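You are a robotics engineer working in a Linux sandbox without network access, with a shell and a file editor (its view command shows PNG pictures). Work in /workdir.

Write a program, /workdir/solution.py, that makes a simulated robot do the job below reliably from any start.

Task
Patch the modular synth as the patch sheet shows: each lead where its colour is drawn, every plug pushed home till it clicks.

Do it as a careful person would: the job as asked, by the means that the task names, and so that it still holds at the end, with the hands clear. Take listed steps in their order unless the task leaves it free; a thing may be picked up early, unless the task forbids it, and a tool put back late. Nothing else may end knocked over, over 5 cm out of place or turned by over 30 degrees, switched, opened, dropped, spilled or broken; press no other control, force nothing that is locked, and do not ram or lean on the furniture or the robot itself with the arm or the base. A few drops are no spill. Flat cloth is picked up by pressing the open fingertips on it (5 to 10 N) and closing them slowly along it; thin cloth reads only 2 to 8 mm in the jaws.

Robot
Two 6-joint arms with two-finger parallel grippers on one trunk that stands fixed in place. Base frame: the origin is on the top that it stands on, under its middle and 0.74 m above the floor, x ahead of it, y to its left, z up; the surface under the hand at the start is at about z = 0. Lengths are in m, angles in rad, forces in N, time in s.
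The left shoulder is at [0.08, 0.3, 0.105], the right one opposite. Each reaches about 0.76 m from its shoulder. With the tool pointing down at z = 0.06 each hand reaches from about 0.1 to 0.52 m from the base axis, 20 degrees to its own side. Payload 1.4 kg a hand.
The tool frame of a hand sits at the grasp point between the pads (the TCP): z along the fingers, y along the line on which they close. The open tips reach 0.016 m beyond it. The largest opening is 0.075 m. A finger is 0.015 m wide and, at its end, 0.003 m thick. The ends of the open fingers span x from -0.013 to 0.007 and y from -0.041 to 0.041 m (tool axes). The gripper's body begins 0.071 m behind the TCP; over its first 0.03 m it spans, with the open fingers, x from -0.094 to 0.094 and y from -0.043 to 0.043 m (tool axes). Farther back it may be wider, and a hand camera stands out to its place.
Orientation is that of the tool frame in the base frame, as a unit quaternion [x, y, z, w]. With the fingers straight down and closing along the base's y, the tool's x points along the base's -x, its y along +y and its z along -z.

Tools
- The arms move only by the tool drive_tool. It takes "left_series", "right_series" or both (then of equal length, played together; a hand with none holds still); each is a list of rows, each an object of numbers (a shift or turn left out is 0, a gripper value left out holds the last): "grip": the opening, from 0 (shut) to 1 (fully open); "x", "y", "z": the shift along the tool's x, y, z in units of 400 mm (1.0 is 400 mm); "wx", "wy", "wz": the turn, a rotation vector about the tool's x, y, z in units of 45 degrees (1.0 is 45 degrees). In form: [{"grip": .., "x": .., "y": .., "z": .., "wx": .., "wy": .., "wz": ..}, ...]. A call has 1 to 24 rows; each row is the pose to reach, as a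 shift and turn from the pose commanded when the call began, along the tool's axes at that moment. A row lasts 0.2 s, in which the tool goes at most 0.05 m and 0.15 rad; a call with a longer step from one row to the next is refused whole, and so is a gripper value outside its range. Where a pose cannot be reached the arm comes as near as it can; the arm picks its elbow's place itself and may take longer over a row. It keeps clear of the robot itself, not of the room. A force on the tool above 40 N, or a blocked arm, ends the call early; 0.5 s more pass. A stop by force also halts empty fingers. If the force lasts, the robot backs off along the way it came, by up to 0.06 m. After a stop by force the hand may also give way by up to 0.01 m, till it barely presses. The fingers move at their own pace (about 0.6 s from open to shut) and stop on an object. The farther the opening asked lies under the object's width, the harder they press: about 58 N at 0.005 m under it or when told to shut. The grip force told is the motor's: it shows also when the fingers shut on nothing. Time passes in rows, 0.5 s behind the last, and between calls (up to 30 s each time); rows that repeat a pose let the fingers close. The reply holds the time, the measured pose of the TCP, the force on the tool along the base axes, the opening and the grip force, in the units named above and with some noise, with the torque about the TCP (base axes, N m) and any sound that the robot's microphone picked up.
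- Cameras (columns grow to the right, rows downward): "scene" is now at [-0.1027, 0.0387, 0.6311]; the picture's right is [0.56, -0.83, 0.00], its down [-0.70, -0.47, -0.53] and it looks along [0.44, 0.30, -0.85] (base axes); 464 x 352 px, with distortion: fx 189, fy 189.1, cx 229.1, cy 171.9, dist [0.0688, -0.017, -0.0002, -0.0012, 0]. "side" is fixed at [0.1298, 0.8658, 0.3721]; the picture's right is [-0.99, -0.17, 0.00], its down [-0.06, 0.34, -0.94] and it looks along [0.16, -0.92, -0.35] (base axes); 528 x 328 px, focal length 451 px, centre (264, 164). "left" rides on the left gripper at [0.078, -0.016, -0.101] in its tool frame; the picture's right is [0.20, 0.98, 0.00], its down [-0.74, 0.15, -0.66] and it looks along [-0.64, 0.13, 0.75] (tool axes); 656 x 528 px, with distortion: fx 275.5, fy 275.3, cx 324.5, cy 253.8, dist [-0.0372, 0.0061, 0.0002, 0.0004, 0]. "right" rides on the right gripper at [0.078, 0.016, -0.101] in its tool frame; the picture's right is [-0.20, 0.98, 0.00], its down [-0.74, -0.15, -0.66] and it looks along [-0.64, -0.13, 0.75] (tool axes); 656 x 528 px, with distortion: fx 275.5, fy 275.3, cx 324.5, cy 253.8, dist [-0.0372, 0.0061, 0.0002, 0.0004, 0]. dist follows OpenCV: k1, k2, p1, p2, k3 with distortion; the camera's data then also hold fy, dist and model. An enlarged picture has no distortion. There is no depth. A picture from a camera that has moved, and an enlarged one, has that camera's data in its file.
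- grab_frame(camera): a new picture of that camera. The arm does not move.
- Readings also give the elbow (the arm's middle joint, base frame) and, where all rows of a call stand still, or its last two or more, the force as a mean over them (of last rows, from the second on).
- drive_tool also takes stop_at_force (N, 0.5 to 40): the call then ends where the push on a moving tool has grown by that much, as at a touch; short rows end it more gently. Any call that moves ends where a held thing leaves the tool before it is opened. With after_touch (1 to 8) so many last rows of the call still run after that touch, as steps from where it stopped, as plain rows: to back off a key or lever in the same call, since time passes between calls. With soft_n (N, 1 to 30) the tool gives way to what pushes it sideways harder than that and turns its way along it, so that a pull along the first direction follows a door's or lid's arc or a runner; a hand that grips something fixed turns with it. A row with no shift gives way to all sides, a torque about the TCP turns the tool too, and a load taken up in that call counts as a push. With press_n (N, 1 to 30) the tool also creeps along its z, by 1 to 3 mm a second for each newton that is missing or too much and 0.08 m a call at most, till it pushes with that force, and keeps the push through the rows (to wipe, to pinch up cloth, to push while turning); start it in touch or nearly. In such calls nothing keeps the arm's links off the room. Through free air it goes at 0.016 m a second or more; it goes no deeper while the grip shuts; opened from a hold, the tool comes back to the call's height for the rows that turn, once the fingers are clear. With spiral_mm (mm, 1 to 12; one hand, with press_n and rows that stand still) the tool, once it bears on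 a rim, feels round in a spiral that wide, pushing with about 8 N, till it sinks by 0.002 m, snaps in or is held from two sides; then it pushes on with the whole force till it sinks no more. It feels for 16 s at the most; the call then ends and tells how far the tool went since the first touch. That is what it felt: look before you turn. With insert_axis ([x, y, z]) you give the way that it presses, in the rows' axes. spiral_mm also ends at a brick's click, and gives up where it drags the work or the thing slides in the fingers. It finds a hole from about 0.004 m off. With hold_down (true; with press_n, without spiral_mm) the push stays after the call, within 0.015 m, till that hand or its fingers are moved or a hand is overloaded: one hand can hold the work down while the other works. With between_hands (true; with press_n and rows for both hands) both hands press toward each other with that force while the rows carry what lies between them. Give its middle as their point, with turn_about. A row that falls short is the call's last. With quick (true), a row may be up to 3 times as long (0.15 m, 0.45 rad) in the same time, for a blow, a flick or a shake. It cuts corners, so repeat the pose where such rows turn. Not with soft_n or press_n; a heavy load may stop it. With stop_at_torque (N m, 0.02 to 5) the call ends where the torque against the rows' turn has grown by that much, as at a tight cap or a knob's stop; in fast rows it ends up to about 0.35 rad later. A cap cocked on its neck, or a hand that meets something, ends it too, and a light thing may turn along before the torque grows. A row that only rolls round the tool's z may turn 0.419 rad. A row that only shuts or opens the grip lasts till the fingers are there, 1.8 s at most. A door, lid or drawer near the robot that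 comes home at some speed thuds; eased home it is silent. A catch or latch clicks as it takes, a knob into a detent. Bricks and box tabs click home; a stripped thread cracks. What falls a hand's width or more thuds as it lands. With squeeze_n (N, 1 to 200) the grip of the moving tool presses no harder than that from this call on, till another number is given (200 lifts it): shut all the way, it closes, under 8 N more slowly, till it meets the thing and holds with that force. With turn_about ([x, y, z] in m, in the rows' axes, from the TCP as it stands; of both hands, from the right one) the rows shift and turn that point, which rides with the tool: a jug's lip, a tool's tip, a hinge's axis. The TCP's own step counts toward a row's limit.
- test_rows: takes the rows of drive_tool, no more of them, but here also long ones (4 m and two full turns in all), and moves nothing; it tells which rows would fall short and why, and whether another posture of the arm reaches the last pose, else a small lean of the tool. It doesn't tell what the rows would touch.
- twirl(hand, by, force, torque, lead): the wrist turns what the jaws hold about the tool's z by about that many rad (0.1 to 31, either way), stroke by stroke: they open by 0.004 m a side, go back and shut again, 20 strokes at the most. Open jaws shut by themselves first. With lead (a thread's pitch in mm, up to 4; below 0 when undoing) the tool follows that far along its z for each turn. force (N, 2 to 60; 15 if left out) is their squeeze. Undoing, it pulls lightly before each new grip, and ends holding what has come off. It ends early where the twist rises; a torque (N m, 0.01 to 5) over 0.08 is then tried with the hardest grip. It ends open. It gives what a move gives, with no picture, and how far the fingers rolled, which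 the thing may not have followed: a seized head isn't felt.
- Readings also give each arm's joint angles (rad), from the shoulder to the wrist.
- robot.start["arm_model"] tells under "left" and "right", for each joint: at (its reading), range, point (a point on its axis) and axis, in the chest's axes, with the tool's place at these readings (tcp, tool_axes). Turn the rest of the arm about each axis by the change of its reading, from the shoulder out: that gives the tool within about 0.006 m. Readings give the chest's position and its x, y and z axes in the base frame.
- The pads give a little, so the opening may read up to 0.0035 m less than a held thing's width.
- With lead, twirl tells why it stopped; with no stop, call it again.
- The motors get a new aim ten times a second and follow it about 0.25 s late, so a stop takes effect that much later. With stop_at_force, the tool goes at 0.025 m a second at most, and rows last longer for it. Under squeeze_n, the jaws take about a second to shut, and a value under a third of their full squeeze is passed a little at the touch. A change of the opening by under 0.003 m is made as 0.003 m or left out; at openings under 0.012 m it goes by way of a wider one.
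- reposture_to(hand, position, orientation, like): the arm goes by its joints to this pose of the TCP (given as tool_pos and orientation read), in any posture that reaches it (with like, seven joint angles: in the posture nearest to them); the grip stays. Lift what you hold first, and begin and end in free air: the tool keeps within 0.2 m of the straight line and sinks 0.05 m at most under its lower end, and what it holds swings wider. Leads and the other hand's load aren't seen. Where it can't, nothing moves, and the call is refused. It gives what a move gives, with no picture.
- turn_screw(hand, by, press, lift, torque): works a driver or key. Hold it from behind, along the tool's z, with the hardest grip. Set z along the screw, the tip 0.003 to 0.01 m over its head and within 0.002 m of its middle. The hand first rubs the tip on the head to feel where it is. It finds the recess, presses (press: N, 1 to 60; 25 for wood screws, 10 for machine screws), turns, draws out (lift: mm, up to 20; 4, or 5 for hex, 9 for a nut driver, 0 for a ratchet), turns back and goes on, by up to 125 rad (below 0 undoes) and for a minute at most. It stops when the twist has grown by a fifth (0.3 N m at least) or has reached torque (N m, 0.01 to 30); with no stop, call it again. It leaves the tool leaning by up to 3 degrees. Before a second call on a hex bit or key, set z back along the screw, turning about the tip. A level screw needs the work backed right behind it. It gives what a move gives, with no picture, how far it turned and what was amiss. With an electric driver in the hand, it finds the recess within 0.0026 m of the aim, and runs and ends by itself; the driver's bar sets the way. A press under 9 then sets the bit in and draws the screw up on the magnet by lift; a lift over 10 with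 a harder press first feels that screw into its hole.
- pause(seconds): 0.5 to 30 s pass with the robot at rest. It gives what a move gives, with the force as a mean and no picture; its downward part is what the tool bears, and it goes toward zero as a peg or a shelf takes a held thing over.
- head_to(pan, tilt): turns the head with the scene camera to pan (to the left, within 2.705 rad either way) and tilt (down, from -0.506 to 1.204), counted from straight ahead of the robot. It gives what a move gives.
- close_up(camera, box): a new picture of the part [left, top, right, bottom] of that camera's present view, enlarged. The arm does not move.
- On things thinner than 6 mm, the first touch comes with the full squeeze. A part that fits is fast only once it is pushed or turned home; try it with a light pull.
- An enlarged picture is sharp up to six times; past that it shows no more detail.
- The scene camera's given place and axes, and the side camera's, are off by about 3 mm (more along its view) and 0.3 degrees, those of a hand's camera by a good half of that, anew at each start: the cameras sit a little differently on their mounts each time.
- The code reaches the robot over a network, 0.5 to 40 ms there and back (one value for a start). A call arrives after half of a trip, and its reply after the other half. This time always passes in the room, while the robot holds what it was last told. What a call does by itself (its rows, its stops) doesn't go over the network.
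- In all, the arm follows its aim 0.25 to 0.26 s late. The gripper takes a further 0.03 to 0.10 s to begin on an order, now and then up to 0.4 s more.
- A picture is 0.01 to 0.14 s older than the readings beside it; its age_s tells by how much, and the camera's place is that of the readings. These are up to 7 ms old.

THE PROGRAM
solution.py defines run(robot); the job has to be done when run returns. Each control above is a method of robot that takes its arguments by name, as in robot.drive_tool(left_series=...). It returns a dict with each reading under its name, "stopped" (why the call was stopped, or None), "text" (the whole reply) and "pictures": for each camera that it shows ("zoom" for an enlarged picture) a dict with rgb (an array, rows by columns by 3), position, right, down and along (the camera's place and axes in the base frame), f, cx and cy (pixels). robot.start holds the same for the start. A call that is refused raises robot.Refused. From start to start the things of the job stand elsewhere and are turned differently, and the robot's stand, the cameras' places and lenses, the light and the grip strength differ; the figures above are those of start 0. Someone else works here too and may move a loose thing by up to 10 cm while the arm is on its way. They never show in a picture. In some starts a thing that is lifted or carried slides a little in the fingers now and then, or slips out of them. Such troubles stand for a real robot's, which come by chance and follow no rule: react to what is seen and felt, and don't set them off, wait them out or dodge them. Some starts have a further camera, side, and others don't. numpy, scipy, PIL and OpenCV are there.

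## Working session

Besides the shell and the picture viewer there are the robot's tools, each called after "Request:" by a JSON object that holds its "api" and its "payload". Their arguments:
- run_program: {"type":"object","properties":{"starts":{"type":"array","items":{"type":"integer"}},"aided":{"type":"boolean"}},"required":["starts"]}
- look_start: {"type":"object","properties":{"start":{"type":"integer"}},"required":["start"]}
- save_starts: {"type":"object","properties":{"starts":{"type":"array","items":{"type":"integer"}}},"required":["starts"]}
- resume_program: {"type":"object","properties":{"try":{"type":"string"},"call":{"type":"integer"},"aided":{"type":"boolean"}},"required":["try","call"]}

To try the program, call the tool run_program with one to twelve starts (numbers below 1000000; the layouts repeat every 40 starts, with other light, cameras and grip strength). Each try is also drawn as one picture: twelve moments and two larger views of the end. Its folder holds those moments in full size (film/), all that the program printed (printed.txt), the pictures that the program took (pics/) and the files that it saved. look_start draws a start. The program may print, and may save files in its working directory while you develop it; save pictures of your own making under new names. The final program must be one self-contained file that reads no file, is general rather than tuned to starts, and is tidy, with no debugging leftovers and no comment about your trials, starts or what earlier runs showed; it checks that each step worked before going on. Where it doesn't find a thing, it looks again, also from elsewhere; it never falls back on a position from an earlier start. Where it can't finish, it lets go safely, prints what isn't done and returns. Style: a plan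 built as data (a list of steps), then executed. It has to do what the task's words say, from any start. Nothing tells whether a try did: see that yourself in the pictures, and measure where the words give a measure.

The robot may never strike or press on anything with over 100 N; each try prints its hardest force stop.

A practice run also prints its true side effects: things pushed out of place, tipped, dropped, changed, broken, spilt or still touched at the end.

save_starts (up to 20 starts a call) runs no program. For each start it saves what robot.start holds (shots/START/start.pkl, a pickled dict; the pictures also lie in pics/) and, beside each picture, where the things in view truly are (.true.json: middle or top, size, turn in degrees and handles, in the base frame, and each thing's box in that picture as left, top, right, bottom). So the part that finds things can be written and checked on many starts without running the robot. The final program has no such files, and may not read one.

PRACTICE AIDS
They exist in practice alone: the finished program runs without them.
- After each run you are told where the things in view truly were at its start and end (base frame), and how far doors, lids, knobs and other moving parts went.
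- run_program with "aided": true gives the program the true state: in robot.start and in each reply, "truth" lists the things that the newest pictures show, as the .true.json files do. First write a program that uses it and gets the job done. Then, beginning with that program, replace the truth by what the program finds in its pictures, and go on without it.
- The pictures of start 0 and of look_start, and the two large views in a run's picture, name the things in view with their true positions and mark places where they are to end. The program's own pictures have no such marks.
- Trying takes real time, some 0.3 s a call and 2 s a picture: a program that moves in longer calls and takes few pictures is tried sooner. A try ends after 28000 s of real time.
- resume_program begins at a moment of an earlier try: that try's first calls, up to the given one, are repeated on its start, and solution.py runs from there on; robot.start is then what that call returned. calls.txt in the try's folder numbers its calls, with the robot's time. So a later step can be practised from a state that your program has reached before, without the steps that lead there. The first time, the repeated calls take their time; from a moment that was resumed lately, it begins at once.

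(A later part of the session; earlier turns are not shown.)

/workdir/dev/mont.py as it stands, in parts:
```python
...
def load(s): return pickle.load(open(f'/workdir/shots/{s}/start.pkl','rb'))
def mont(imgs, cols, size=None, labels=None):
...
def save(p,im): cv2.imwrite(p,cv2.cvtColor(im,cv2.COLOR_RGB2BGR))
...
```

View /workdir/dev/v/scene_0.png

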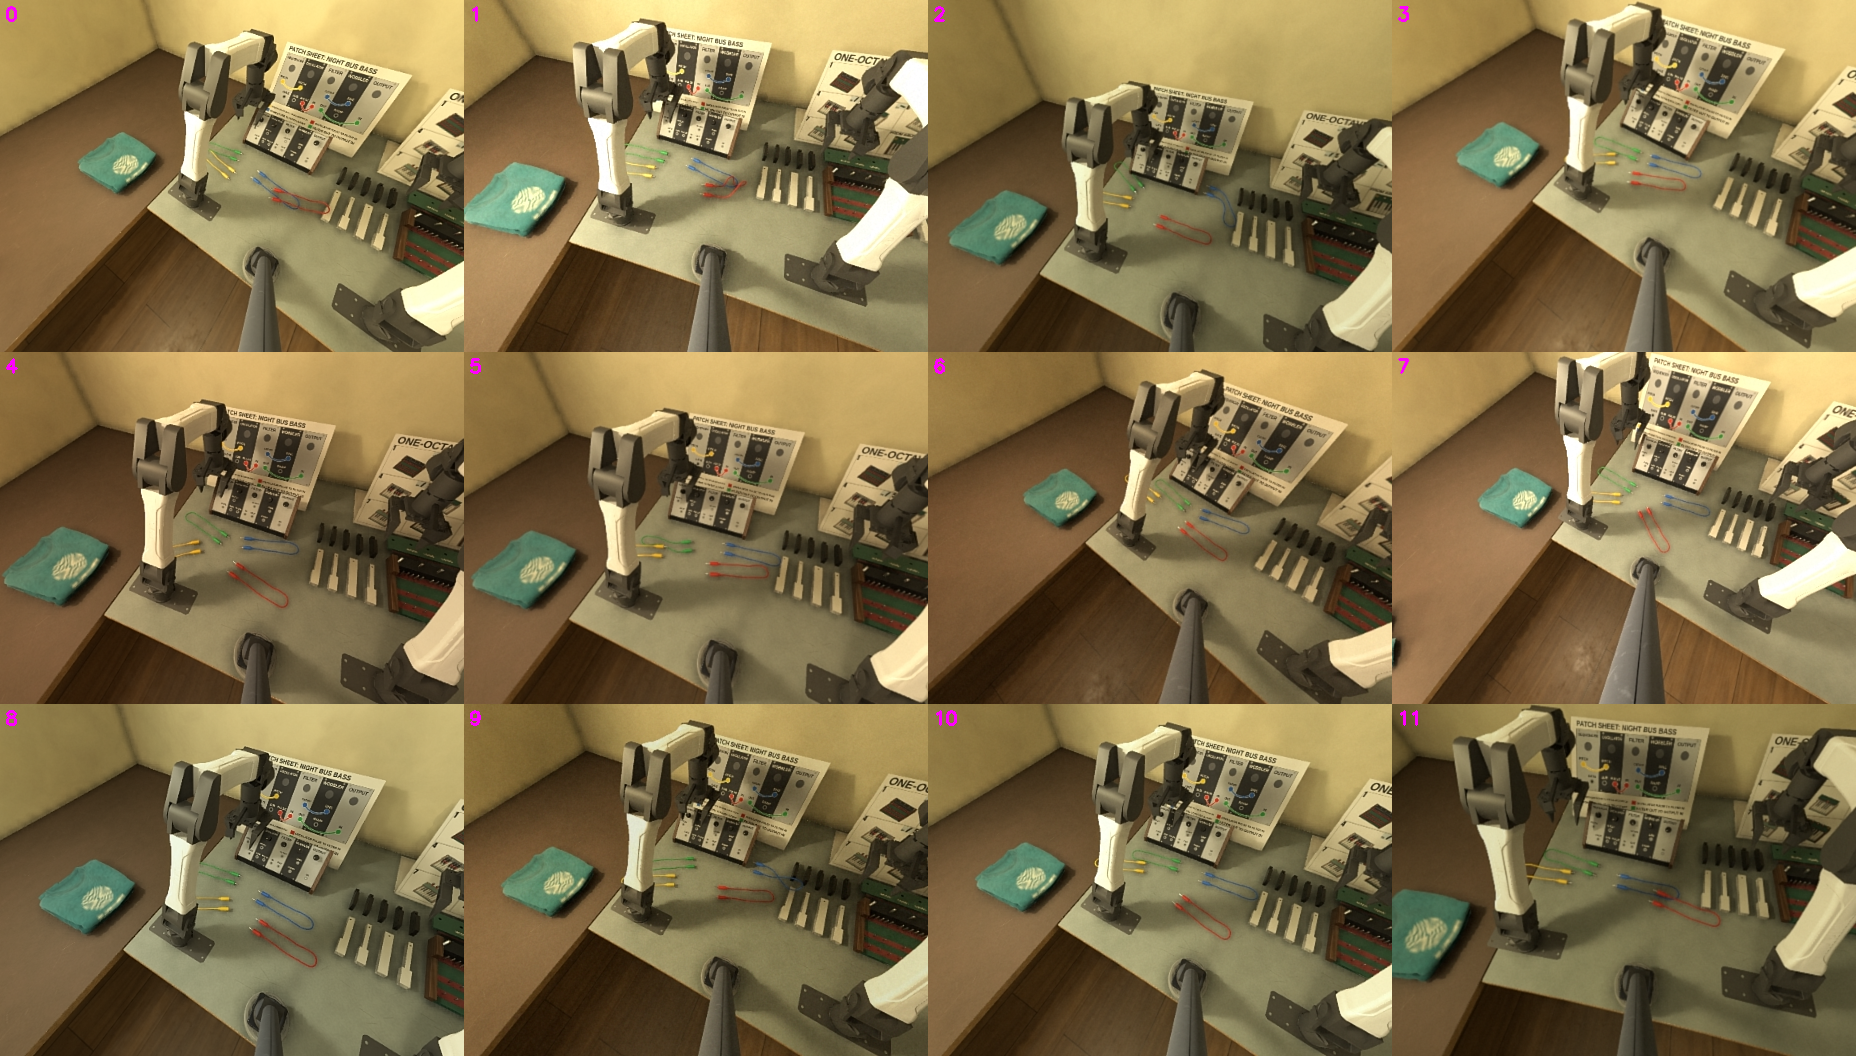

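```bash
cd /workdir; cat > dev/lay.py <<'EOF'
import json, numpy as np, cv2
from mont import *
imgs=[]
names=set()
for s in range(40):
    th={}
    T=json.load(open(f'/workdir/shots/{s}/pics/000_scene.true.json'))['things']
    im=np.full((330,440,3),255,np.uint8)
    def P(p): return (int((0.55-p[1])*500),int((0.62-p[0])*500))
    cols={'yellow':(220,180,0),'red':(255,0,0),'blue':(0,0,255),'green':(0,160,0)}
    for t in T:
        names.add(t['name'])
        c=cols.get(t['name'].split()[0],(0,0,0))
        if 'corners' in t:
            cv2.polylines(im,[np.array([P(p) for p in t['corners']])],True,c,1)
        else:
            cv2.circle(im,P(t['centre']),4,c,-1)
    cv2.circle(im,P((0.06,0.3)),15,(0,0,0),1);cv2.circle(im,P((0.06,-0.3)),15,(0,0,0),1);cv2.circle(im,P((0,0)),10,(0,0,0),1)
    imgs.append(im)
    print(s,[(t['name'],t['pivot'],t['axis']) for t in T if 'knob' in t['name']], [(t['name'][:3],t['centre'][2],t['tilt']) for t in T if 'plug' in t['name'] and (t['centre'][2]>0.007 or abs(t['tilt']-90)>3)])
print(names)
save('/workdir/dev/v/lay0.png',mont(imgs[:20],4,None,list(range(20))))
save('/workdir/dev/v/lay1.png',mont(imgs[20:],4,None,list(range(20,40))))
EOF
cd dev; python3 lay.py
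```

```text
0 [('sequencer knob', [0.451, 0.255, 0.098], [0.71, 0.01, -0.71]), ('oscillator knob', [0.452, 0.199, 0.098], [0.71, 0.01, -0.71])] []
1 [('sequencer knob', [0.458, 0.273, 0.098], [0.71, -0.04, -0.71]), ('oscillator knob', [0.455, 0.218, 0.098], [0.71, -0.04, -0.71])] []
2 [('sequencer knob', [0.463, 0.314, 0.098], [0.71, 0.0, -0.71]), ('oscillator knob', [0.463, 0.258, 0.098], [0.71, 0.0, -0.71]), ('filter knob', [0.462, 0.202, 0.098], [0.71, 0.0, -0.71])] []
3 [('sequencer knob', [0.444, 0.299, 0.098], [0.71, -0.02, -0.71]), ('oscillator knob', [0.442, 0.243, 0.098], [0.71, -0.02, -0.71]), ('filter knob', [0.441, 0.188, 0.098], [0.71, -0.02, -0.71])] []
4 [('sequencer knob', [0.453, 0.259, 0.098], [0.71, -0.02, -0.71]), ('oscillator knob', [0.451, 0.203, 0.098], [0.71, -0.02, -0.71])] []
5 [('sequencer knob', [0.449, 0.293, 0.098], [0.71, 0.04, -0.71]), ('oscillator knob', [0.453, 0.238, 0.098], [0.71, 0.04, -0.71]), ('filter knob', [0.456, 0.182, 0.098], [0.71, 0.04, -0.71])] []
6 [('oscillator knob', [0.453, 0.266, 0.098], [0.71, -0.02, -0.71]), ('sequencer knob', [0.454, 0.322, 0.098], [0.71, -0.02, -0.71]), ('filter knob', [0.452, 0.21, 0.098], [0.71, -0.02, -0.71])] []
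7 [('sequencer knob', [0.448, 0.21, 0.098], [0.71, 0.05, -0.71])] []
8 [('sequencer knob', [0.474, 0.276, 0.098], [0.71, -0.02, -0.71]), ('oscillator knob', [0.472, 0.22, 0.098], [0.71, -0.02, -0.71])] []
9 [('oscillator knob', [0.448, 0.27, 0.098], [0.71, 0.03, -0.71]), ('sequencer knob', [0.445, 0.326, 0.098], [0.71, 0.03, -0.71]), ('filter knob', [0.45, 0.214, 0.098], [0.71, 0.03, -0.71])] []
10 [('oscillator knob', [0.45, 0.272, 0.098], [0.71, 0.03, -0.71]), ('sequencer knob', [0.448, 0.328, 0.098], [0.71, 0.03, -0.71]), ('filter knob', [0.453, 0.216, 0.098], [0.71, 0.03, -0.71])] []
11 [('sequencer knob', [0.457, 0.2, 0.098], [0.7, -0.06, -0.71])] []
12 [('sequencer knob', [0.468, 0.245, 0.098], [0.7, -0.07, -0.71]), ('oscillator knob', [0.463, 0.19, 0.098], [0.7, -0.07, -0.71])] []
13 [('sequencer knob', [0.463, 0.271, 0.098], [0.7, -0.07, -0.71]), ('oscillator knob', [0.458, 0.215, 0.098], [0.7, -0.07, -0.71])] []
14 [('sequencer knob', [0.461, 0.258, 0.098], [0.71, -0.02, -0.71]), ('oscillator knob', [0.46, 0.202, 0.098], [0.71, -0.02, -0.71])] []
15 [('sequencer knob', [0.448, 0.27, 0.098], [0.71, -0.01, -0.71]), ('oscillator knob', [0.447, 0.215, 0.098], [0.71, -0.01, -0.71])] []
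16 [('sequencer knob', [0.447, 0.274, 0.098], [0.7, 0.07, -0.71]), ('oscillator knob', [0.453, 0.219, 0.098], [0.7, 0.07, -0.71])] []
17 [('sequencer knob', [0.441, 0.264, 0.098], [0.7, 0.08, -0.71]), ('oscillator knob', [0.447, 0.209, 0.098], [0.7, 0.08, -0.71])] []
18 [('sequencer knob', [0.473, 0.259, 0.098], [0.71, -0.02, -0.71]), ('oscillator knob', [0.471, 0.203, 0.098], [0.71, -0.02, -0.71])] []
19 [('sequencer knob', [0.453, 0.284, 0.098], [0.71, 0.0, -0.71]), ('oscillator knob', [0.452, 0.228, 0.098], [0.71, 0.0, -0.71]), ('filter knob', [0.452, 0.172, 0.098], [0.71, 0.0, -0.71])] []
20 [('sequencer knob', [0.454, 0.285, 0.098], [0.71, 0.01, -0.71]), ('oscillator knob', [0.455, 0.229, 0.098], [0.71, 0.01, -0.71])] []
21 [('sequencer knob', [0.46, 0.274, 0.098], [0.7, -0.06, -0.71]), ('oscillator knob', [0.455, 0.218, 0.098], [0.7, -0.06, -0.71])] []
22 [('sequencer knob', [0.461, 0.306, 0.098], [0.7, -0.06, -0.71]), ('oscillator knob', [0.456, 0.25, 0.098], [0.7, -0.06, -0.71]), ('filter knob', [0.451, 0.194, 0.098], [0.7, -0.06, -0.71])] []
23 [('sequencer knob', [0.443, 0.284, 0.098], [0.71, 0.0, -0.71]), ('oscillator knob', [0.443, 0.228, 0.098], [0.71, 0.0, -0.71]), ('filter knob', [0.443, 0.172, 0.098], [0.71, 0.0, -0.71])] []
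24 [('sequencer knob', [0.463, 0.278, 0.098], [0.71, 0.02, -0.71]), ('oscillator knob', [0.465, 0.222, 0.098], [0.71, 0.02, -0.71])] []
25 [('sequencer knob', [0.466, 0.313, 0.098], [0.71, 0.01, -0.71]), ('oscillator knob', [0.467, 0.258, 0.098], [0.71, 0.01, -0.71]), ('filter knob', [0.468, 0.202, 0.098], [0.71, 0.01, -0.71])] []
26 [('oscillator knob', [0.471, 0.286, 0.098], [0.71, 0.0, -0.71]), ('sequencer knob', [0.471, 0.342, 0.098], [0.71, 0.0, -0.71]), ('filter knob', [0.471, 0.23, 0.098], [0.71, 0.0, -0.71])] []
27 [('sequencer knob', [0.452, 0.31, 0.098], [0.7, 0.06, -0.71]), ('oscillator knob', [0.457, 0.254, 0.098], [0.7, 0.06, -0.71]), ('filter knob', [0.462, 0.199, 0.098], [0.7, 0.06, -0.71])] []
28 [('sequencer knob', [0.459, 0.316, 0.098], [0.7, -0.01, -0.71]), ('oscillator knob', [0.458, 0.26, 0.098], [0.7, -0.01, -0.71]), ('filter knob', [0.457, 0.204, 0.098], [0.7, -0.01, -0.71])] []
29 [('sequencer knob', [0.453, 0.277, 0.098], [0.71, 0.01, -0.71]), ('oscillator knob', [0.453, 0.221, 0.098], [0.71, 0.01, -0.71])] [('blu', 0.009, 87)]
30 [('sequencer knob', [0.471, 0.261, 0.098], [0.71, -0.01, -0.71]), ('oscillator knob', [0.471, 0.205, 0.098], [0.71, -0.01, -0.71])] []
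31 [('sequencer knob', [0.47, 0.252, 0.098], [0.71, -0.01, -0.71]), ('oscillator knob', [0.469, 0.196, 0.098], [0.71, -0.01, -0.71])] []
32 [('oscillator knob', [0.447, 0.261, 0.098], [0.71, -0.04, -0.71]), ('sequencer knob', [0.451, 0.317, 0.098], [0.71, -0.04, -0.71]), ('filter knob', [0.444, 0.205, 0.098], [0.71, -0.04, -0.71])] []
33 [('sequencer knob', [0.465, 0.245, 0.098], [0.71, -0.05, -0.71]), ('oscillator knob', [0.461, 0.189, 0.098], [0.71, -0.05, -0.71])] []
34 [('sequencer knob', [0.451, 0.288, 0.098], [0.71, 0.01, -0.71]), ('oscillator knob', [0.452, 0.232, 0.098], [0.71, 0.01, -0.71]), ('filter knob', [0.452, 0.176, 0.098], [0.71, 0.01, -0.71])] []
35 [('sequencer knob', [0.459, 0.306, 0.098], [0.7, -0.06, -0.71]), ('oscillator knob', [0.454, 0.25, 0.098], [0.7, -0.06, -0.71]), ('filter knob', [0.45, 0.195, 0.098], [0.7, -0.06, -0.71])] []
36 [('sequencer knob', [0.457, 0.243, 0.098], [0.71, -0.04, -0.71]), ('oscillator knob', [0.454, 0.187, 0.098], [0.71, -0.04, -0.71])] []
37 [('sequencer knob', [0.456, 0.24, 0.098], [0.71, 0.05, -0.71]), ('oscillator knob', [0.46, 0.184, 0.098], [0.71, 0.05, -0.71])] []
38 [('sequencer knob', [0.471, 0.252, 0.098], [0.7, -0.06, -0.71]), ('oscillator knob', [0.466, 0.197, 0.098], [0.7, -0.06, -0.71])] []
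39 [('sequencer knob', [0.453, 0.263, 0.098], [0.71, 0.01, -0.71]), ('oscillator knob', [0.454, 0.207, 0.098], [0.71, 0.01, -0.71])] []
{'yellow patch plug', 'black piano key', 'green synth lead', 'filter knob', 'red patch plug', 'blue patch plug', 'oscillator knob', 'red synth lead', 'modular synth', 'green patch plug', 'blue synth lead', 'sequencer knob', 'yellow synth lead'}
```

View /workdir/dev/v/lay0.png

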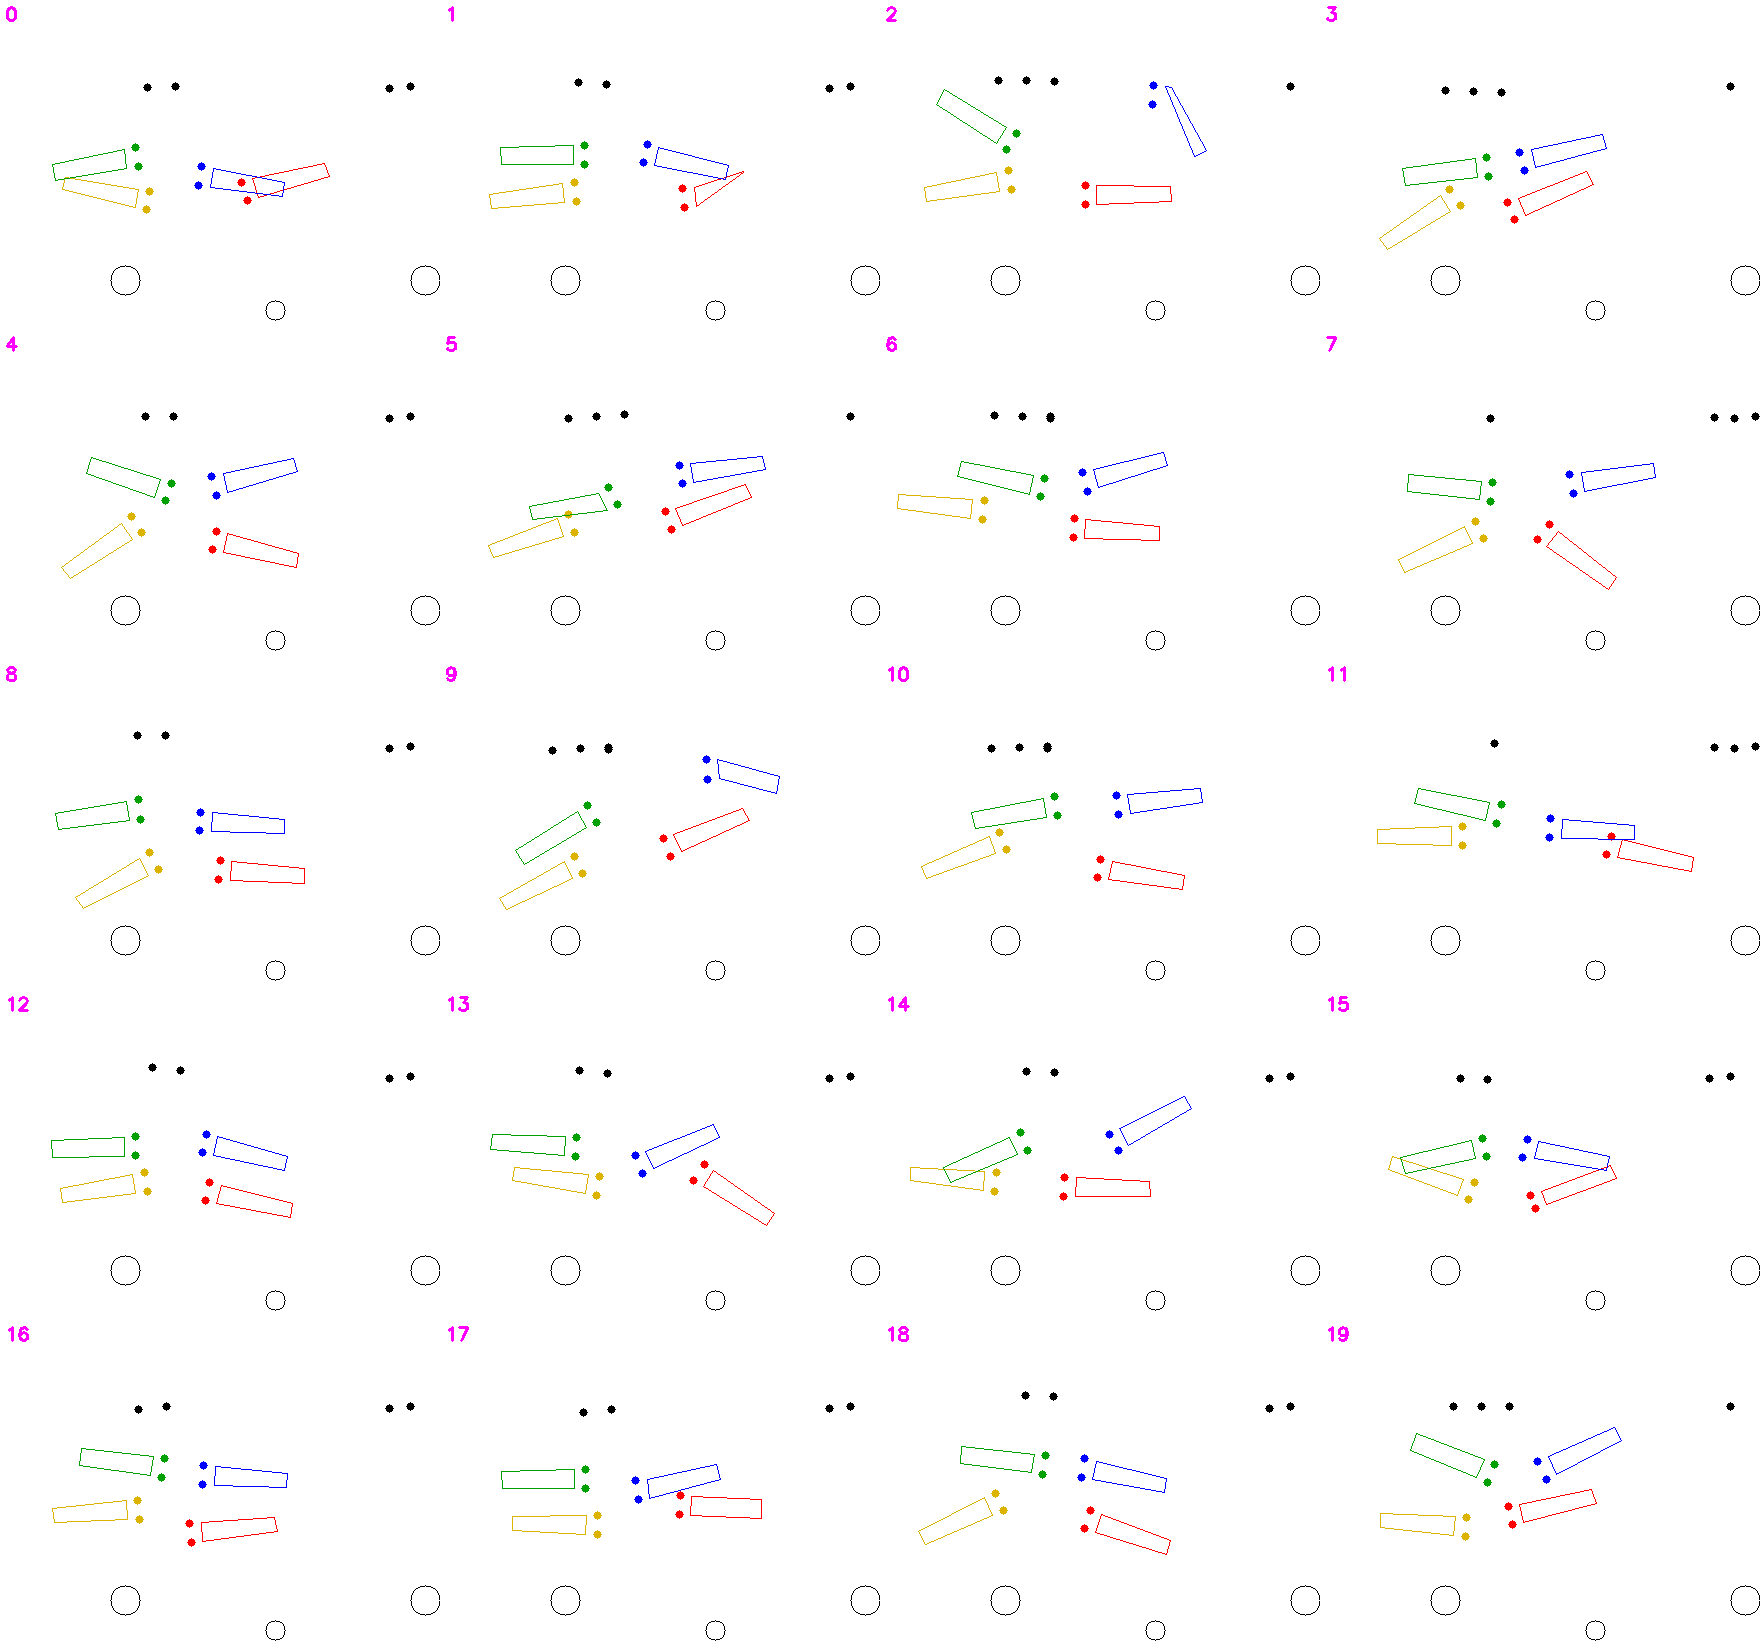

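View /workdir/dev/v/lay1.png

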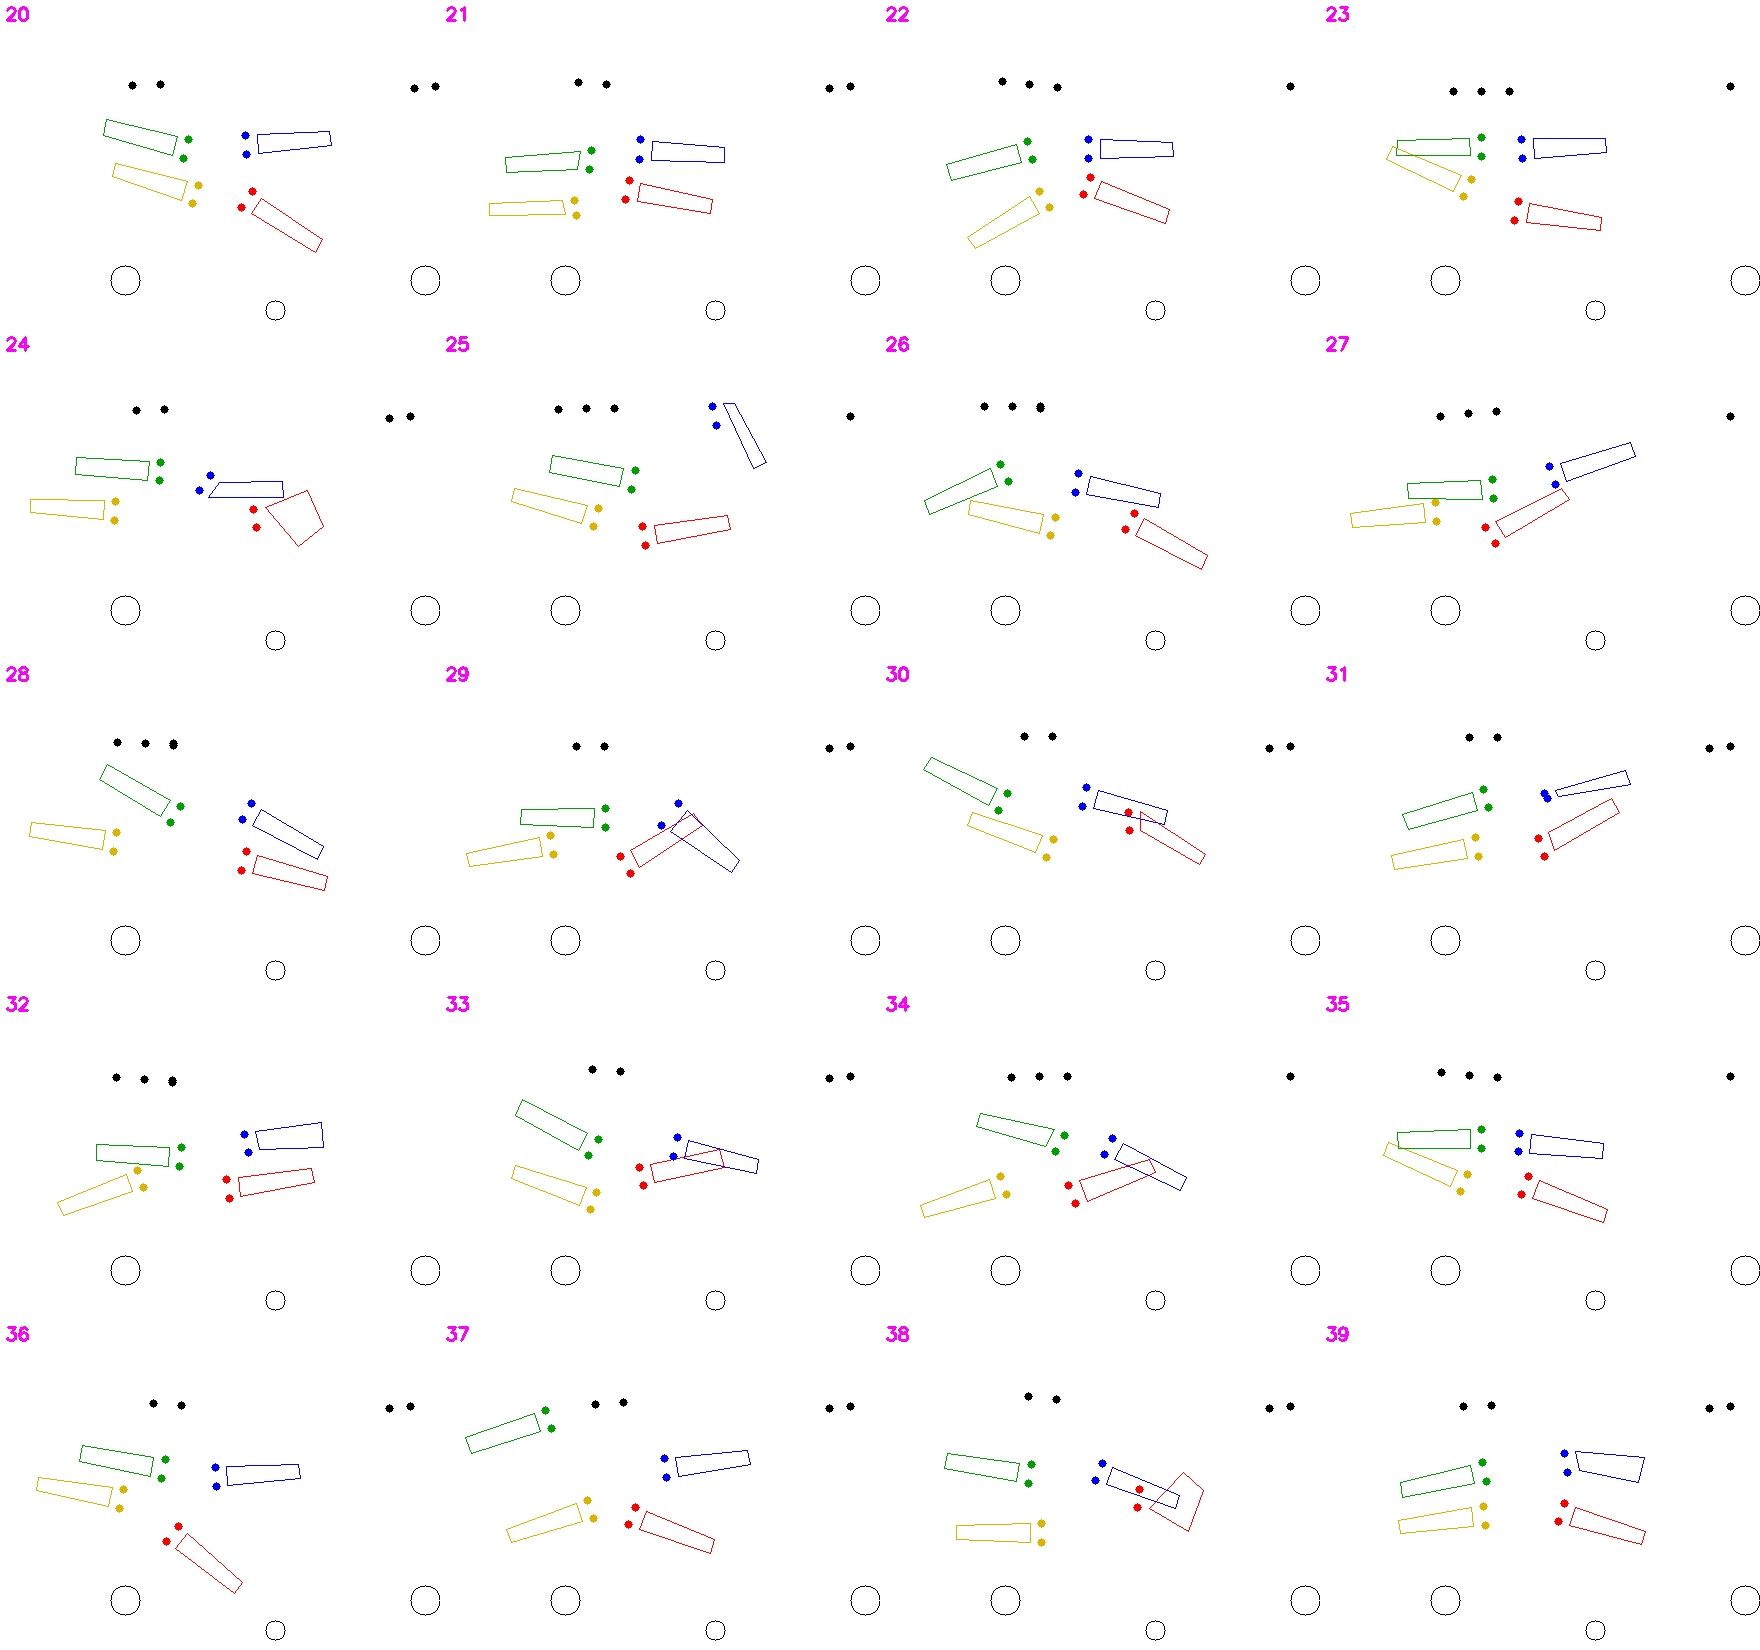

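```bash
cd /workdir; grep -h -o '{"name": "modular synth"[^}]*}' shots/*/pics/000_scene.true.json | head; cat > solution.py <<'EOF'
import numpy as np, pickle
from scipy.spatial.transform import Rotation as Rot
def run(robot):
    print(robot.start['text'])
    r=robot.drive_tool(left_series=[{"z":-0.1*i,"x":0.07*i} for i in range(1,4)])
    print(r['text']); print(r.keys(), r['pictures'].keys())
    r=robot.drive_tool(left_series=[{"y":0.1*i} for i in range(1,3)])
    r=robot.head_to(pan=0.3,tilt=0.75)
    print(r['text']); print(r.keys(), r['pictures'].keys())
    r=robot.grab_frame(camera='scene')
    print(r['text'])
    p=r['pictures']['scene']
    def proj(X):
        d=np.array(X)-p['position']
        return np.array([p['cx']+p['f']*d@p['right']/(d@p['along']),p['cy']+p['f']*d@p['down']/(d@p['along'])])
    for X,w in (([0.55,0.16,0.22],70),([0.43,0.16,0.07],50),([0.55,0.16,0.22],40),([0.43,0.16,0.07],30)):
        u=proj(X)
        r=robot.close_up(camera='scene',box=[int(u[0]-w),int(u[1]-w*0.75),int(u[0]+w),int(u[1]+w*0.75)])
        print(r['text']); print({k:(v if k!='rgb' else v.shape) for k,v in r['pictures']['zoom'].items()})
EOF
```

```text
{"name": "modular synth", "centre": [0.444, 0.216, 0.063], "size": [0.304, 0.128, 0.126], "yaw": -87.0, "tilt": 0, "foot_top_z": [0.0, 0.126], "box": [216, 101, 306, 165]}
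{"name": "modular synth", "centre": [0.462, 0.23, 0.063], "size": [0.304, 0.128, 0.126], "yaw": -90.0, "tilt": 0, "foot_top_z": [0.0, 0.126], "box": [167, 119, 262, 176]}
{"name": "modular synth", "centre": [0.449, 0.204, 0.063], "size": [0.304, 0.128, 0.126], "yaw": -91.0, "tilt": 0, "foot_top_z": [0.0, 0.126], "box": [170, 151, 239, 192]}
{"name": "modular synth", "centre": [0.436, 0.205, 0.063], "size": [0.304, 0.128, 0.126], "yaw": -93.0, "tilt": 0, "foot_top_z": [0.0, 0.126], "box": [174, 108, 270, 170]}
{"name": "modular synth", "centre": [0.443, 0.21, 0.063], "size": [0.304, 0.128, 0.126], "yaw": -91.0, "tilt": 0, "foot_top_z": [0.0, 0.126], "box": [241, 96, 328, 163]}
{"name": "modular synth", "centre": [0.442, 0.214, 0.063], "size": [0.304, 0.128, 0.126], "yaw": -87.0, "tilt": 0, "foot_top_z": [0.0, 0.126], "box": [208, 100, 297, 163]}
```

Request:
{"api": "run_program", "payload": {"starts": [0], "aided": true}}

```text
start 0: the program ran to its end; ended at 3 s after 8 calls; force stops 0; side effects: none; picture: runs/003_start0/film.png
truly, at the start (base frame, m): yellow synth lead middle [0.24, 0.356, 0.004]; yellow patch plug middle [0.201, 0.257, 0.006], turned -11.0 degrees; yellow patch plug middle [0.237, 0.252, 0.006], turned -9.0 degrees; red synth lead middle [0.263, -0.039, 0.009]; red patch plug middle [0.219, 0.056, 0.006], turned -7.0 degrees; red patch plug middle [0.256, 0.067, 0.006], turned -173.0 degrees; blue synth lead middle [0.252, 0.047, 0.003]; blue patch plug middle [0.249, 0.153, 0.006], turned 6.0 degrees; blue patch plug middle [0.287, 0.147, 0.006], turned 69.0 degrees; green synth lead middle [0.288, 0.379, 0.003]; green patch plug middle [0.287, 0.274, 0.006], turned -172.0 degrees; green patch plug middle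 [0.325, 0.279, 0.006], turned 15.0 degrees; sequencer knob middle [0.446, 0.255, 0.103], turned to 141.3 degrees (shut 0.0, open 270.0); oscillator knob middle [0.448, 0.199, 0.103], turned to 0.0 degrees (shut 0.0, open 270.0); black piano key middle [0.448, -0.27, 0.014], turned -89.0 degrees; black piano key middle [0.443, -0.229, 0.014], turned -90.0 degrees
truly, at the end (base frame, m): yellow synth lead middle [0.24, 0.356, 0.004]; yellow patch plug middle [0.201, 0.257, 0.006], turned -11.0 degrees; yellow patch plug middle [0.237, 0.252, 0.006], turned -9.0 degrees; red synth lead middle [0.263, -0.039, 0.009]; red patch plug middle [0.219, 0.056, 0.006], turned -7.0 degrees; red patch plug middle [0.256, 0.067, 0.006], turned -173.0 degrees; blue synth lead middle [0.252, 0.047, 0.003]; blue patch plug middle [0.249, 0.153, 0.006], turned 6.0 degrees; blue patch plug middle [0.287, 0.147, 0.006], turned 69.0 degrees; green synth lead middle [0.288, 0.379, 0.003]; green patch plug middle [0.287, 0.274, 0.006], turned -172.0 degrees; green patch plug middle [0.325, 0.279, 0.006], turned 15.0 degrees; black piano key middle [0.448, -0.27, 0.014], turned -89.0 degrees; black piano key middle [0.443, -0.229, 0.014], turned -90.0 degrees; white piano key middle [0.309, -0.264, 0.008], turned -91.0 degrees; black piano key middle [0.446, -0.188, 0.014], turned -89.0 degrees
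truly, parts that move: sequencer knob turns from 0 (shut) to 270 (open) degrees: 141.3 at the start, 141.3 to 141.3 on the way, 141.3 at the end; oscillator knob turns from 0 (shut) to 270 (open) degrees: 0 at the start, 0 to 0 on the way, 0 at the end
osition', 'chest axes', 'head pan, tilt', 'truth', 'pictures']) dict_keys([])
time_s: 3.0
left_tool_pos: [0.3557, 0.3736, 0.1742]
left_orientation: [-0.009, 1.0, -0.002, 0.023]
left_ft_force: [-1.8, -1.7, -0.4]
left_ft_torque: [0.06, -0.02, 0.03]
left_gripper_width: 0.075
left_grip_force: 0.0
left_joint angles: [-0.222, 0.272, 0.0, 1.309, 1.513, 1.557, -0.206]
left_elbow: [0.1489, 0.3199, 0.3589]
right_tool_pos: [0.399, -0.2929, 0.1225]
right_orientation: [0.004, 1.0, 0.01, -0.005]
right_ft_force: [-0.3, -0.3, 0.8]
right_ft_torque: [0.0, 0.01, -0.01]
right_gripper_width: 0.075
right_grip_force: 0.0
right_joint angles: [0.01, 0.447, 0.0, 1.288, 1.417, 1.552, 0.016]
right_elbow: [0.1941, -0.299, 0.3429]
chest position: [-0.0001, -0.0, 0.1051]
chest axes: [[1.0, 0.0, 0.0], [0.0, 1.0, 0.0], [0.0, 0.0, 1.0]]
head pan, tilt: [0.3, 0.75]
dict_keys(['stopped', 'text', 'time_s', 'left_tool_pos', 'left_orientation', 'left_ft_force', 'left_ft_torque', 'left_gripper_width', 'left_grip_force', 'left_joint angles', 'left_elbow', 'right_tool_pos', 'right_orientation', 'right_ft_force', 'right_ft_torque', 'right_gripper_width', 'right_grip_force', 'right_joint angles', 'right_elbow', 'chest position', 'chest axes', 'head pan, tilt', 'truth', 'pictures']) dict_keys([])
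taken
3.35 times; it has an f, cx and cy of its own
{'position': array([-0.0808,  0.0245,  0.6509]), 'right': array([ 0.2958, -0.9553,  0.    ]), 'down': array([-0.6517, -0.2018, -0.7311]), 'along': array([ 0.6984,  0.2162, -0.6822]), 'f': 632.5, 'cx': 186.2, 'cy': 280.5, 'age_s': 0.036, 'rgb': (354, 464, 3)}
4.66 times; it has an f, cx and cy of its own
{'position': array([-0.0808,  0.0245,  0.6509]), 'right': array([ 0.2957, -0.9553,  0.    ]), 'down': array([-0.6517, -0.2018, -0.7311]), 'along': array([ 0.6984,  0.2162, -0.6822]), 'f': 881.4, 'cx': 209.0, 'cy': 109.6, 'age_s': 0.013, 'rgb': (354, 464, 3)}
5.82 times; it has an f, cx and cy of its own
{'position': array([-0.0808,  0.0245,  0.6509]), 'right': array([ 0.2957, -0.9553,  0.    ]), 'down': array([-0.6517, -0.2018, -0.7311]), 'along': array([ 0.6984,  0.2162, -0.6822]), 'f': 1100.1, 'cx': 151.3, 'cy': 355.5, 'age_s': 0.013, 'rgb': (354, 464, 3)}
7.74 times; it has an f, cx and cy of its own
{'position': array([-0.0808,  0.0245,  0.6509]), 'right': array([ 0.2957, -0.9553,  0.    ]), 'down': array([-0.6517, -0.2017, -0.7312]), 'along': array([ 0.6985,  0.2162, -0.6822]), 'f': 1462.9, 'cx': 194.0, 'cy': 64.5, 'age_s': 0.033, 'rgb': (354, 464, 3)}
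```

```bash
cd /workdir; ls -R runs/003_start0; cat runs/003_start0/calls.txt; head -80 runs/003_start0/printed.txt; cd dev; python3 -c "
from mont import *
import glob
fs=sorted(glob.glob('/workdir/runs/003_start0/pics/*zoom*.png'))
ims=[cv2.imread(f)[:,:,::-1] for f in fs]
save('v/a.png',mont(ims,2,(928,708)))
"
```

```text
runs/003_start0:
calls.txt
film
film.png
pics
printed.txt
solution.py

runs/003_start0/film:
00_0s.png
01_0s.png
02_0s.png
03_3s.png
04_3s.png
05_3s.png
06_3s.png
07_3s.png
08_3s.png
09_3s.png
10_3s.png
11_3s.png

runs/003_start0/pics:
000_left.json
000_left.png
000_right.json
000_right.png
000_scene.json
000_scene.png
000_side.json
000_side.png
004_scene.json
004_scene.png
005_zoom.json
005_zoom.png
006_zoom.json
006_zoom.png
007_zoom.json
007_zoom.png
008_zoom.json
008_zoom.png
1 0.9 s drive_tool
2 1.9 s drive_tool
3 3.0 s head_to
4 3.0 s grab_frame
5 3.1 s close_up
6 3.1 s close_up
7 3.1 s close_up
8 3.1 s close_up
time_s: 0.0
left_tool_pos: [0.3992, 0.293, 0.1196]
left_orientation: [-0.003, 1.0, -0.009, 0.01]
left_ft_force: [-1.7, 1.0, 0.2]
left_ft_torque: [0.01, 0.05, -0.01]
left_gripper_width: 0.075
left_grip_force: 0.1
left_joint angles: [0.009, 0.417, 0.0, 1.337, 1.368, 1.553, 0.017]
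left_elbow: [0.187, 0.2991, 0.3459]
right_tool_pos: [0.3989, -0.2932, 0.1225]
right_orientation: [0.004, 1.0, 0.01, -0.005]
right_ft_force: [0.3, -0.1, -0.6]
right_ft_torque: [-0.01, -0.03, -0.02]
right_gripper_width: 0.075
right_grip_force: 0.1
right_joint angles: [0.009, 0.447, 0.0, 1.288, 1.417, 1.552, 0.016]
right_elbow: [0.1941, -0.299, 0.3429]
chest position: [-0.0001, -0.0, 0.1051]
chest axes: [[1.0, 0.0, 0.0], [0.0, 1.0, 0.0], [0.0, 0.0, 1.0]]
head pan, tilt: [0.593, 1.009]
time_s: 0.9
left_tool_pos: [0.361, 0.2924, 0.1682]
left_orientation: [-0.003, 1.0, -0.009, 0.014]
left_ft_force: [0.6, 0.0, -1.4]
left_ft_torque: [-0.03, -0.07, -0.01]
left_gripper_width: 0.075
left_grip_force: 0.1
left_joint angles: [0.012, 0.274, 0.0, 1.335, 1.504, 1.553, 0.017]
left_elbow: [0.151, 0.299, 0.359]
left hand out of reach, approached as far as the arm can: row 2 (row 2: joint 4 at its end (1 is at the shoulder); short by 0.026 m and 0.0 rad)
right_tool_pos: [0.399, -0.2929, 0.1225]
right_orientation: [0.004, 1.0, 0.01, -0.005]
right_ft_force: [-0.8, 1.3, 0.5]
right_ft_torque: [0.0, -0.02, 0.02]
right_gripper_width: 0.075
right_grip_force: 0.1
right_joint angles: [0.01, 0.447, 0.0, 1.288, 1.417, 1.552, 0.016]
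right_elbow: [0.1941, -0.299, 0.3429]
left joints allow a turn about the tool's z of: [2.094, -2.094]
chest position: [-0.0001, -0.0, 0.1051]
chest axes: [[1.0, 0.0, 0.0], [0.0, 1.0, 0.0], [0.0, 0.0, 1.0]]
head pan, tilt: [0.593, 1.009]
dict_keys(['stopped', 'text', 'time_s', 'left_tool_pos', 'left_orientation', 'left_ft_force', 'left_ft_torque', 'left_gripper_width', 'left_grip_force', 'left_joint angles', 'left_elbow', 'left hand out of reach, approached as far as the arm can', 'right_tool_pos', 'right_orientation', 'right_ft_force', 'right_ft_torque', 'right_gripper_width', 'right_grip_force', 'right_joint angles', 'right_elbow', "left joints allow a turn about the tool's z of", 'chest position', 'chest axes', 'head pan, tilt', 'truth', 'pictures']) dict_keys([])
time_s: 3.0
left_tool_pos: [0.3557, 0.3736, 0.1742]
left_orientation: [-0.009, 1.0, -0.002, 0.023]
left_ft_force: [-1.8, -1.7, -0.4]
left_ft_torque: [0.06, -0.02, 0.03]
left_gripper_width: 0.075
left_grip_force: 0.0
left_joint angles: [-0.222, 0.272, 0.0, 1.309, 1.513, 1.557, -0.206]
left_elbow: [0.1489, 0.3199, 0.3589]
right_tool_pos: [0.399, -0.2929, 0.1225]
right_orientation: [0.004, 1.0, 0.01, -0.005]
right_ft_force: [-0.3, -0.3, 0.8]
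right_ft_torque: [0.0, 0.01, -0.01]
right_gripper_width: 0.075
right_grip_force: 0.0
right_joint angles: [0.01, 0.447, 0.0, 1.288, 1.417, 1.552, 0.016]
right_elbow: [0.1941, -0.299, 0.3429]
chest position: [-0.0001, -0.0, 0.1051]
chest axes: [[1.0, 0.0, 0.0], [0.0, 1.0, 0.0], [0.0, 0.0, 1.0]]
head pan, tilt: [0.3, 0.75]
dict_keys(['stopped', 'text', 'time_s', 'left_tool_pos', 'left_orientation', 'left_ft_force', 'left_ft_torque', 'left_gripper_width', 'left_grip_force', 'left_joint angles', 'left_elbow', 'right_tool_pos', 'right_orientation', 'right_ft_force', 'right_ft_torque', 'right_gripper_width', 'right_grip_force', 'right_joint angles', 'right_elbow', 'chest position', 'chest axes', 'head pan, tilt', 'truth', 'pictures']) dict_keys([])
taken
3.35 times; it has an f, cx and cy of its own
{'position': array([-0.0808,  0.0245,  0.6509]), 'right': array([ 0.2958, -0.9553,  0.    ]), 'down': array([-0.6517, -0.2018, -0.7311]), 'along': array([ 0.6984,  0.2162, -0.6822]), 'f': 632.5, 'cx': 186.2, 'cy': 280.5, 'age_s': 0.036, 'rgb': (354, 464, 3)}
4.66 times; it has an f, cx and cy of its own
{'position': array([-0.0808,  0.0245,  0.6509]), 'right': array([ 0.2957, -0.9553,  0.    ]), 'down': array([-0.6517, -0.2018, -0.7311]), 'along': array([ 0.6984,  0.2162, -0.6822]), 'f': 881.4, 'cx': 209.0, 'cy': 109.6, 'age_s': 0.013, 'rgb': (354, 464, 3)}
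5.82 times; it has an f, cx and cy of its own
{'position': array([-0.0808,  0.0245,  0.6509]), 'right': array([ 0.2957, -0.9553,  0.    ]), 'down': array([-0.6517, -0.2018, -0.7311]), 'along': array([ 0.6984,  0.2162, -0.6822]), 'f': 1100.1, 'cx': 151.3, 'cy': 355.5, 'age_s': 0.013, 'rgb': (354, 464, 3)}
7.74 times; it has an f, cx and cy of its own
{'position': array([-0.0808,  0.0245,  0.6509]), 'right': array([ 0.2957, -0.9553,  0.    ]), 'down': array([-0.6517, -0.2017, -0.7312]), 'along': array([ 0.6985,  0.2162, -0.6822]), 'f': 1462.9, 'cx': 194.0, 'cy': 64.5, 'age_s': 0.033, 'rgb': (354, 464, 3)}
```

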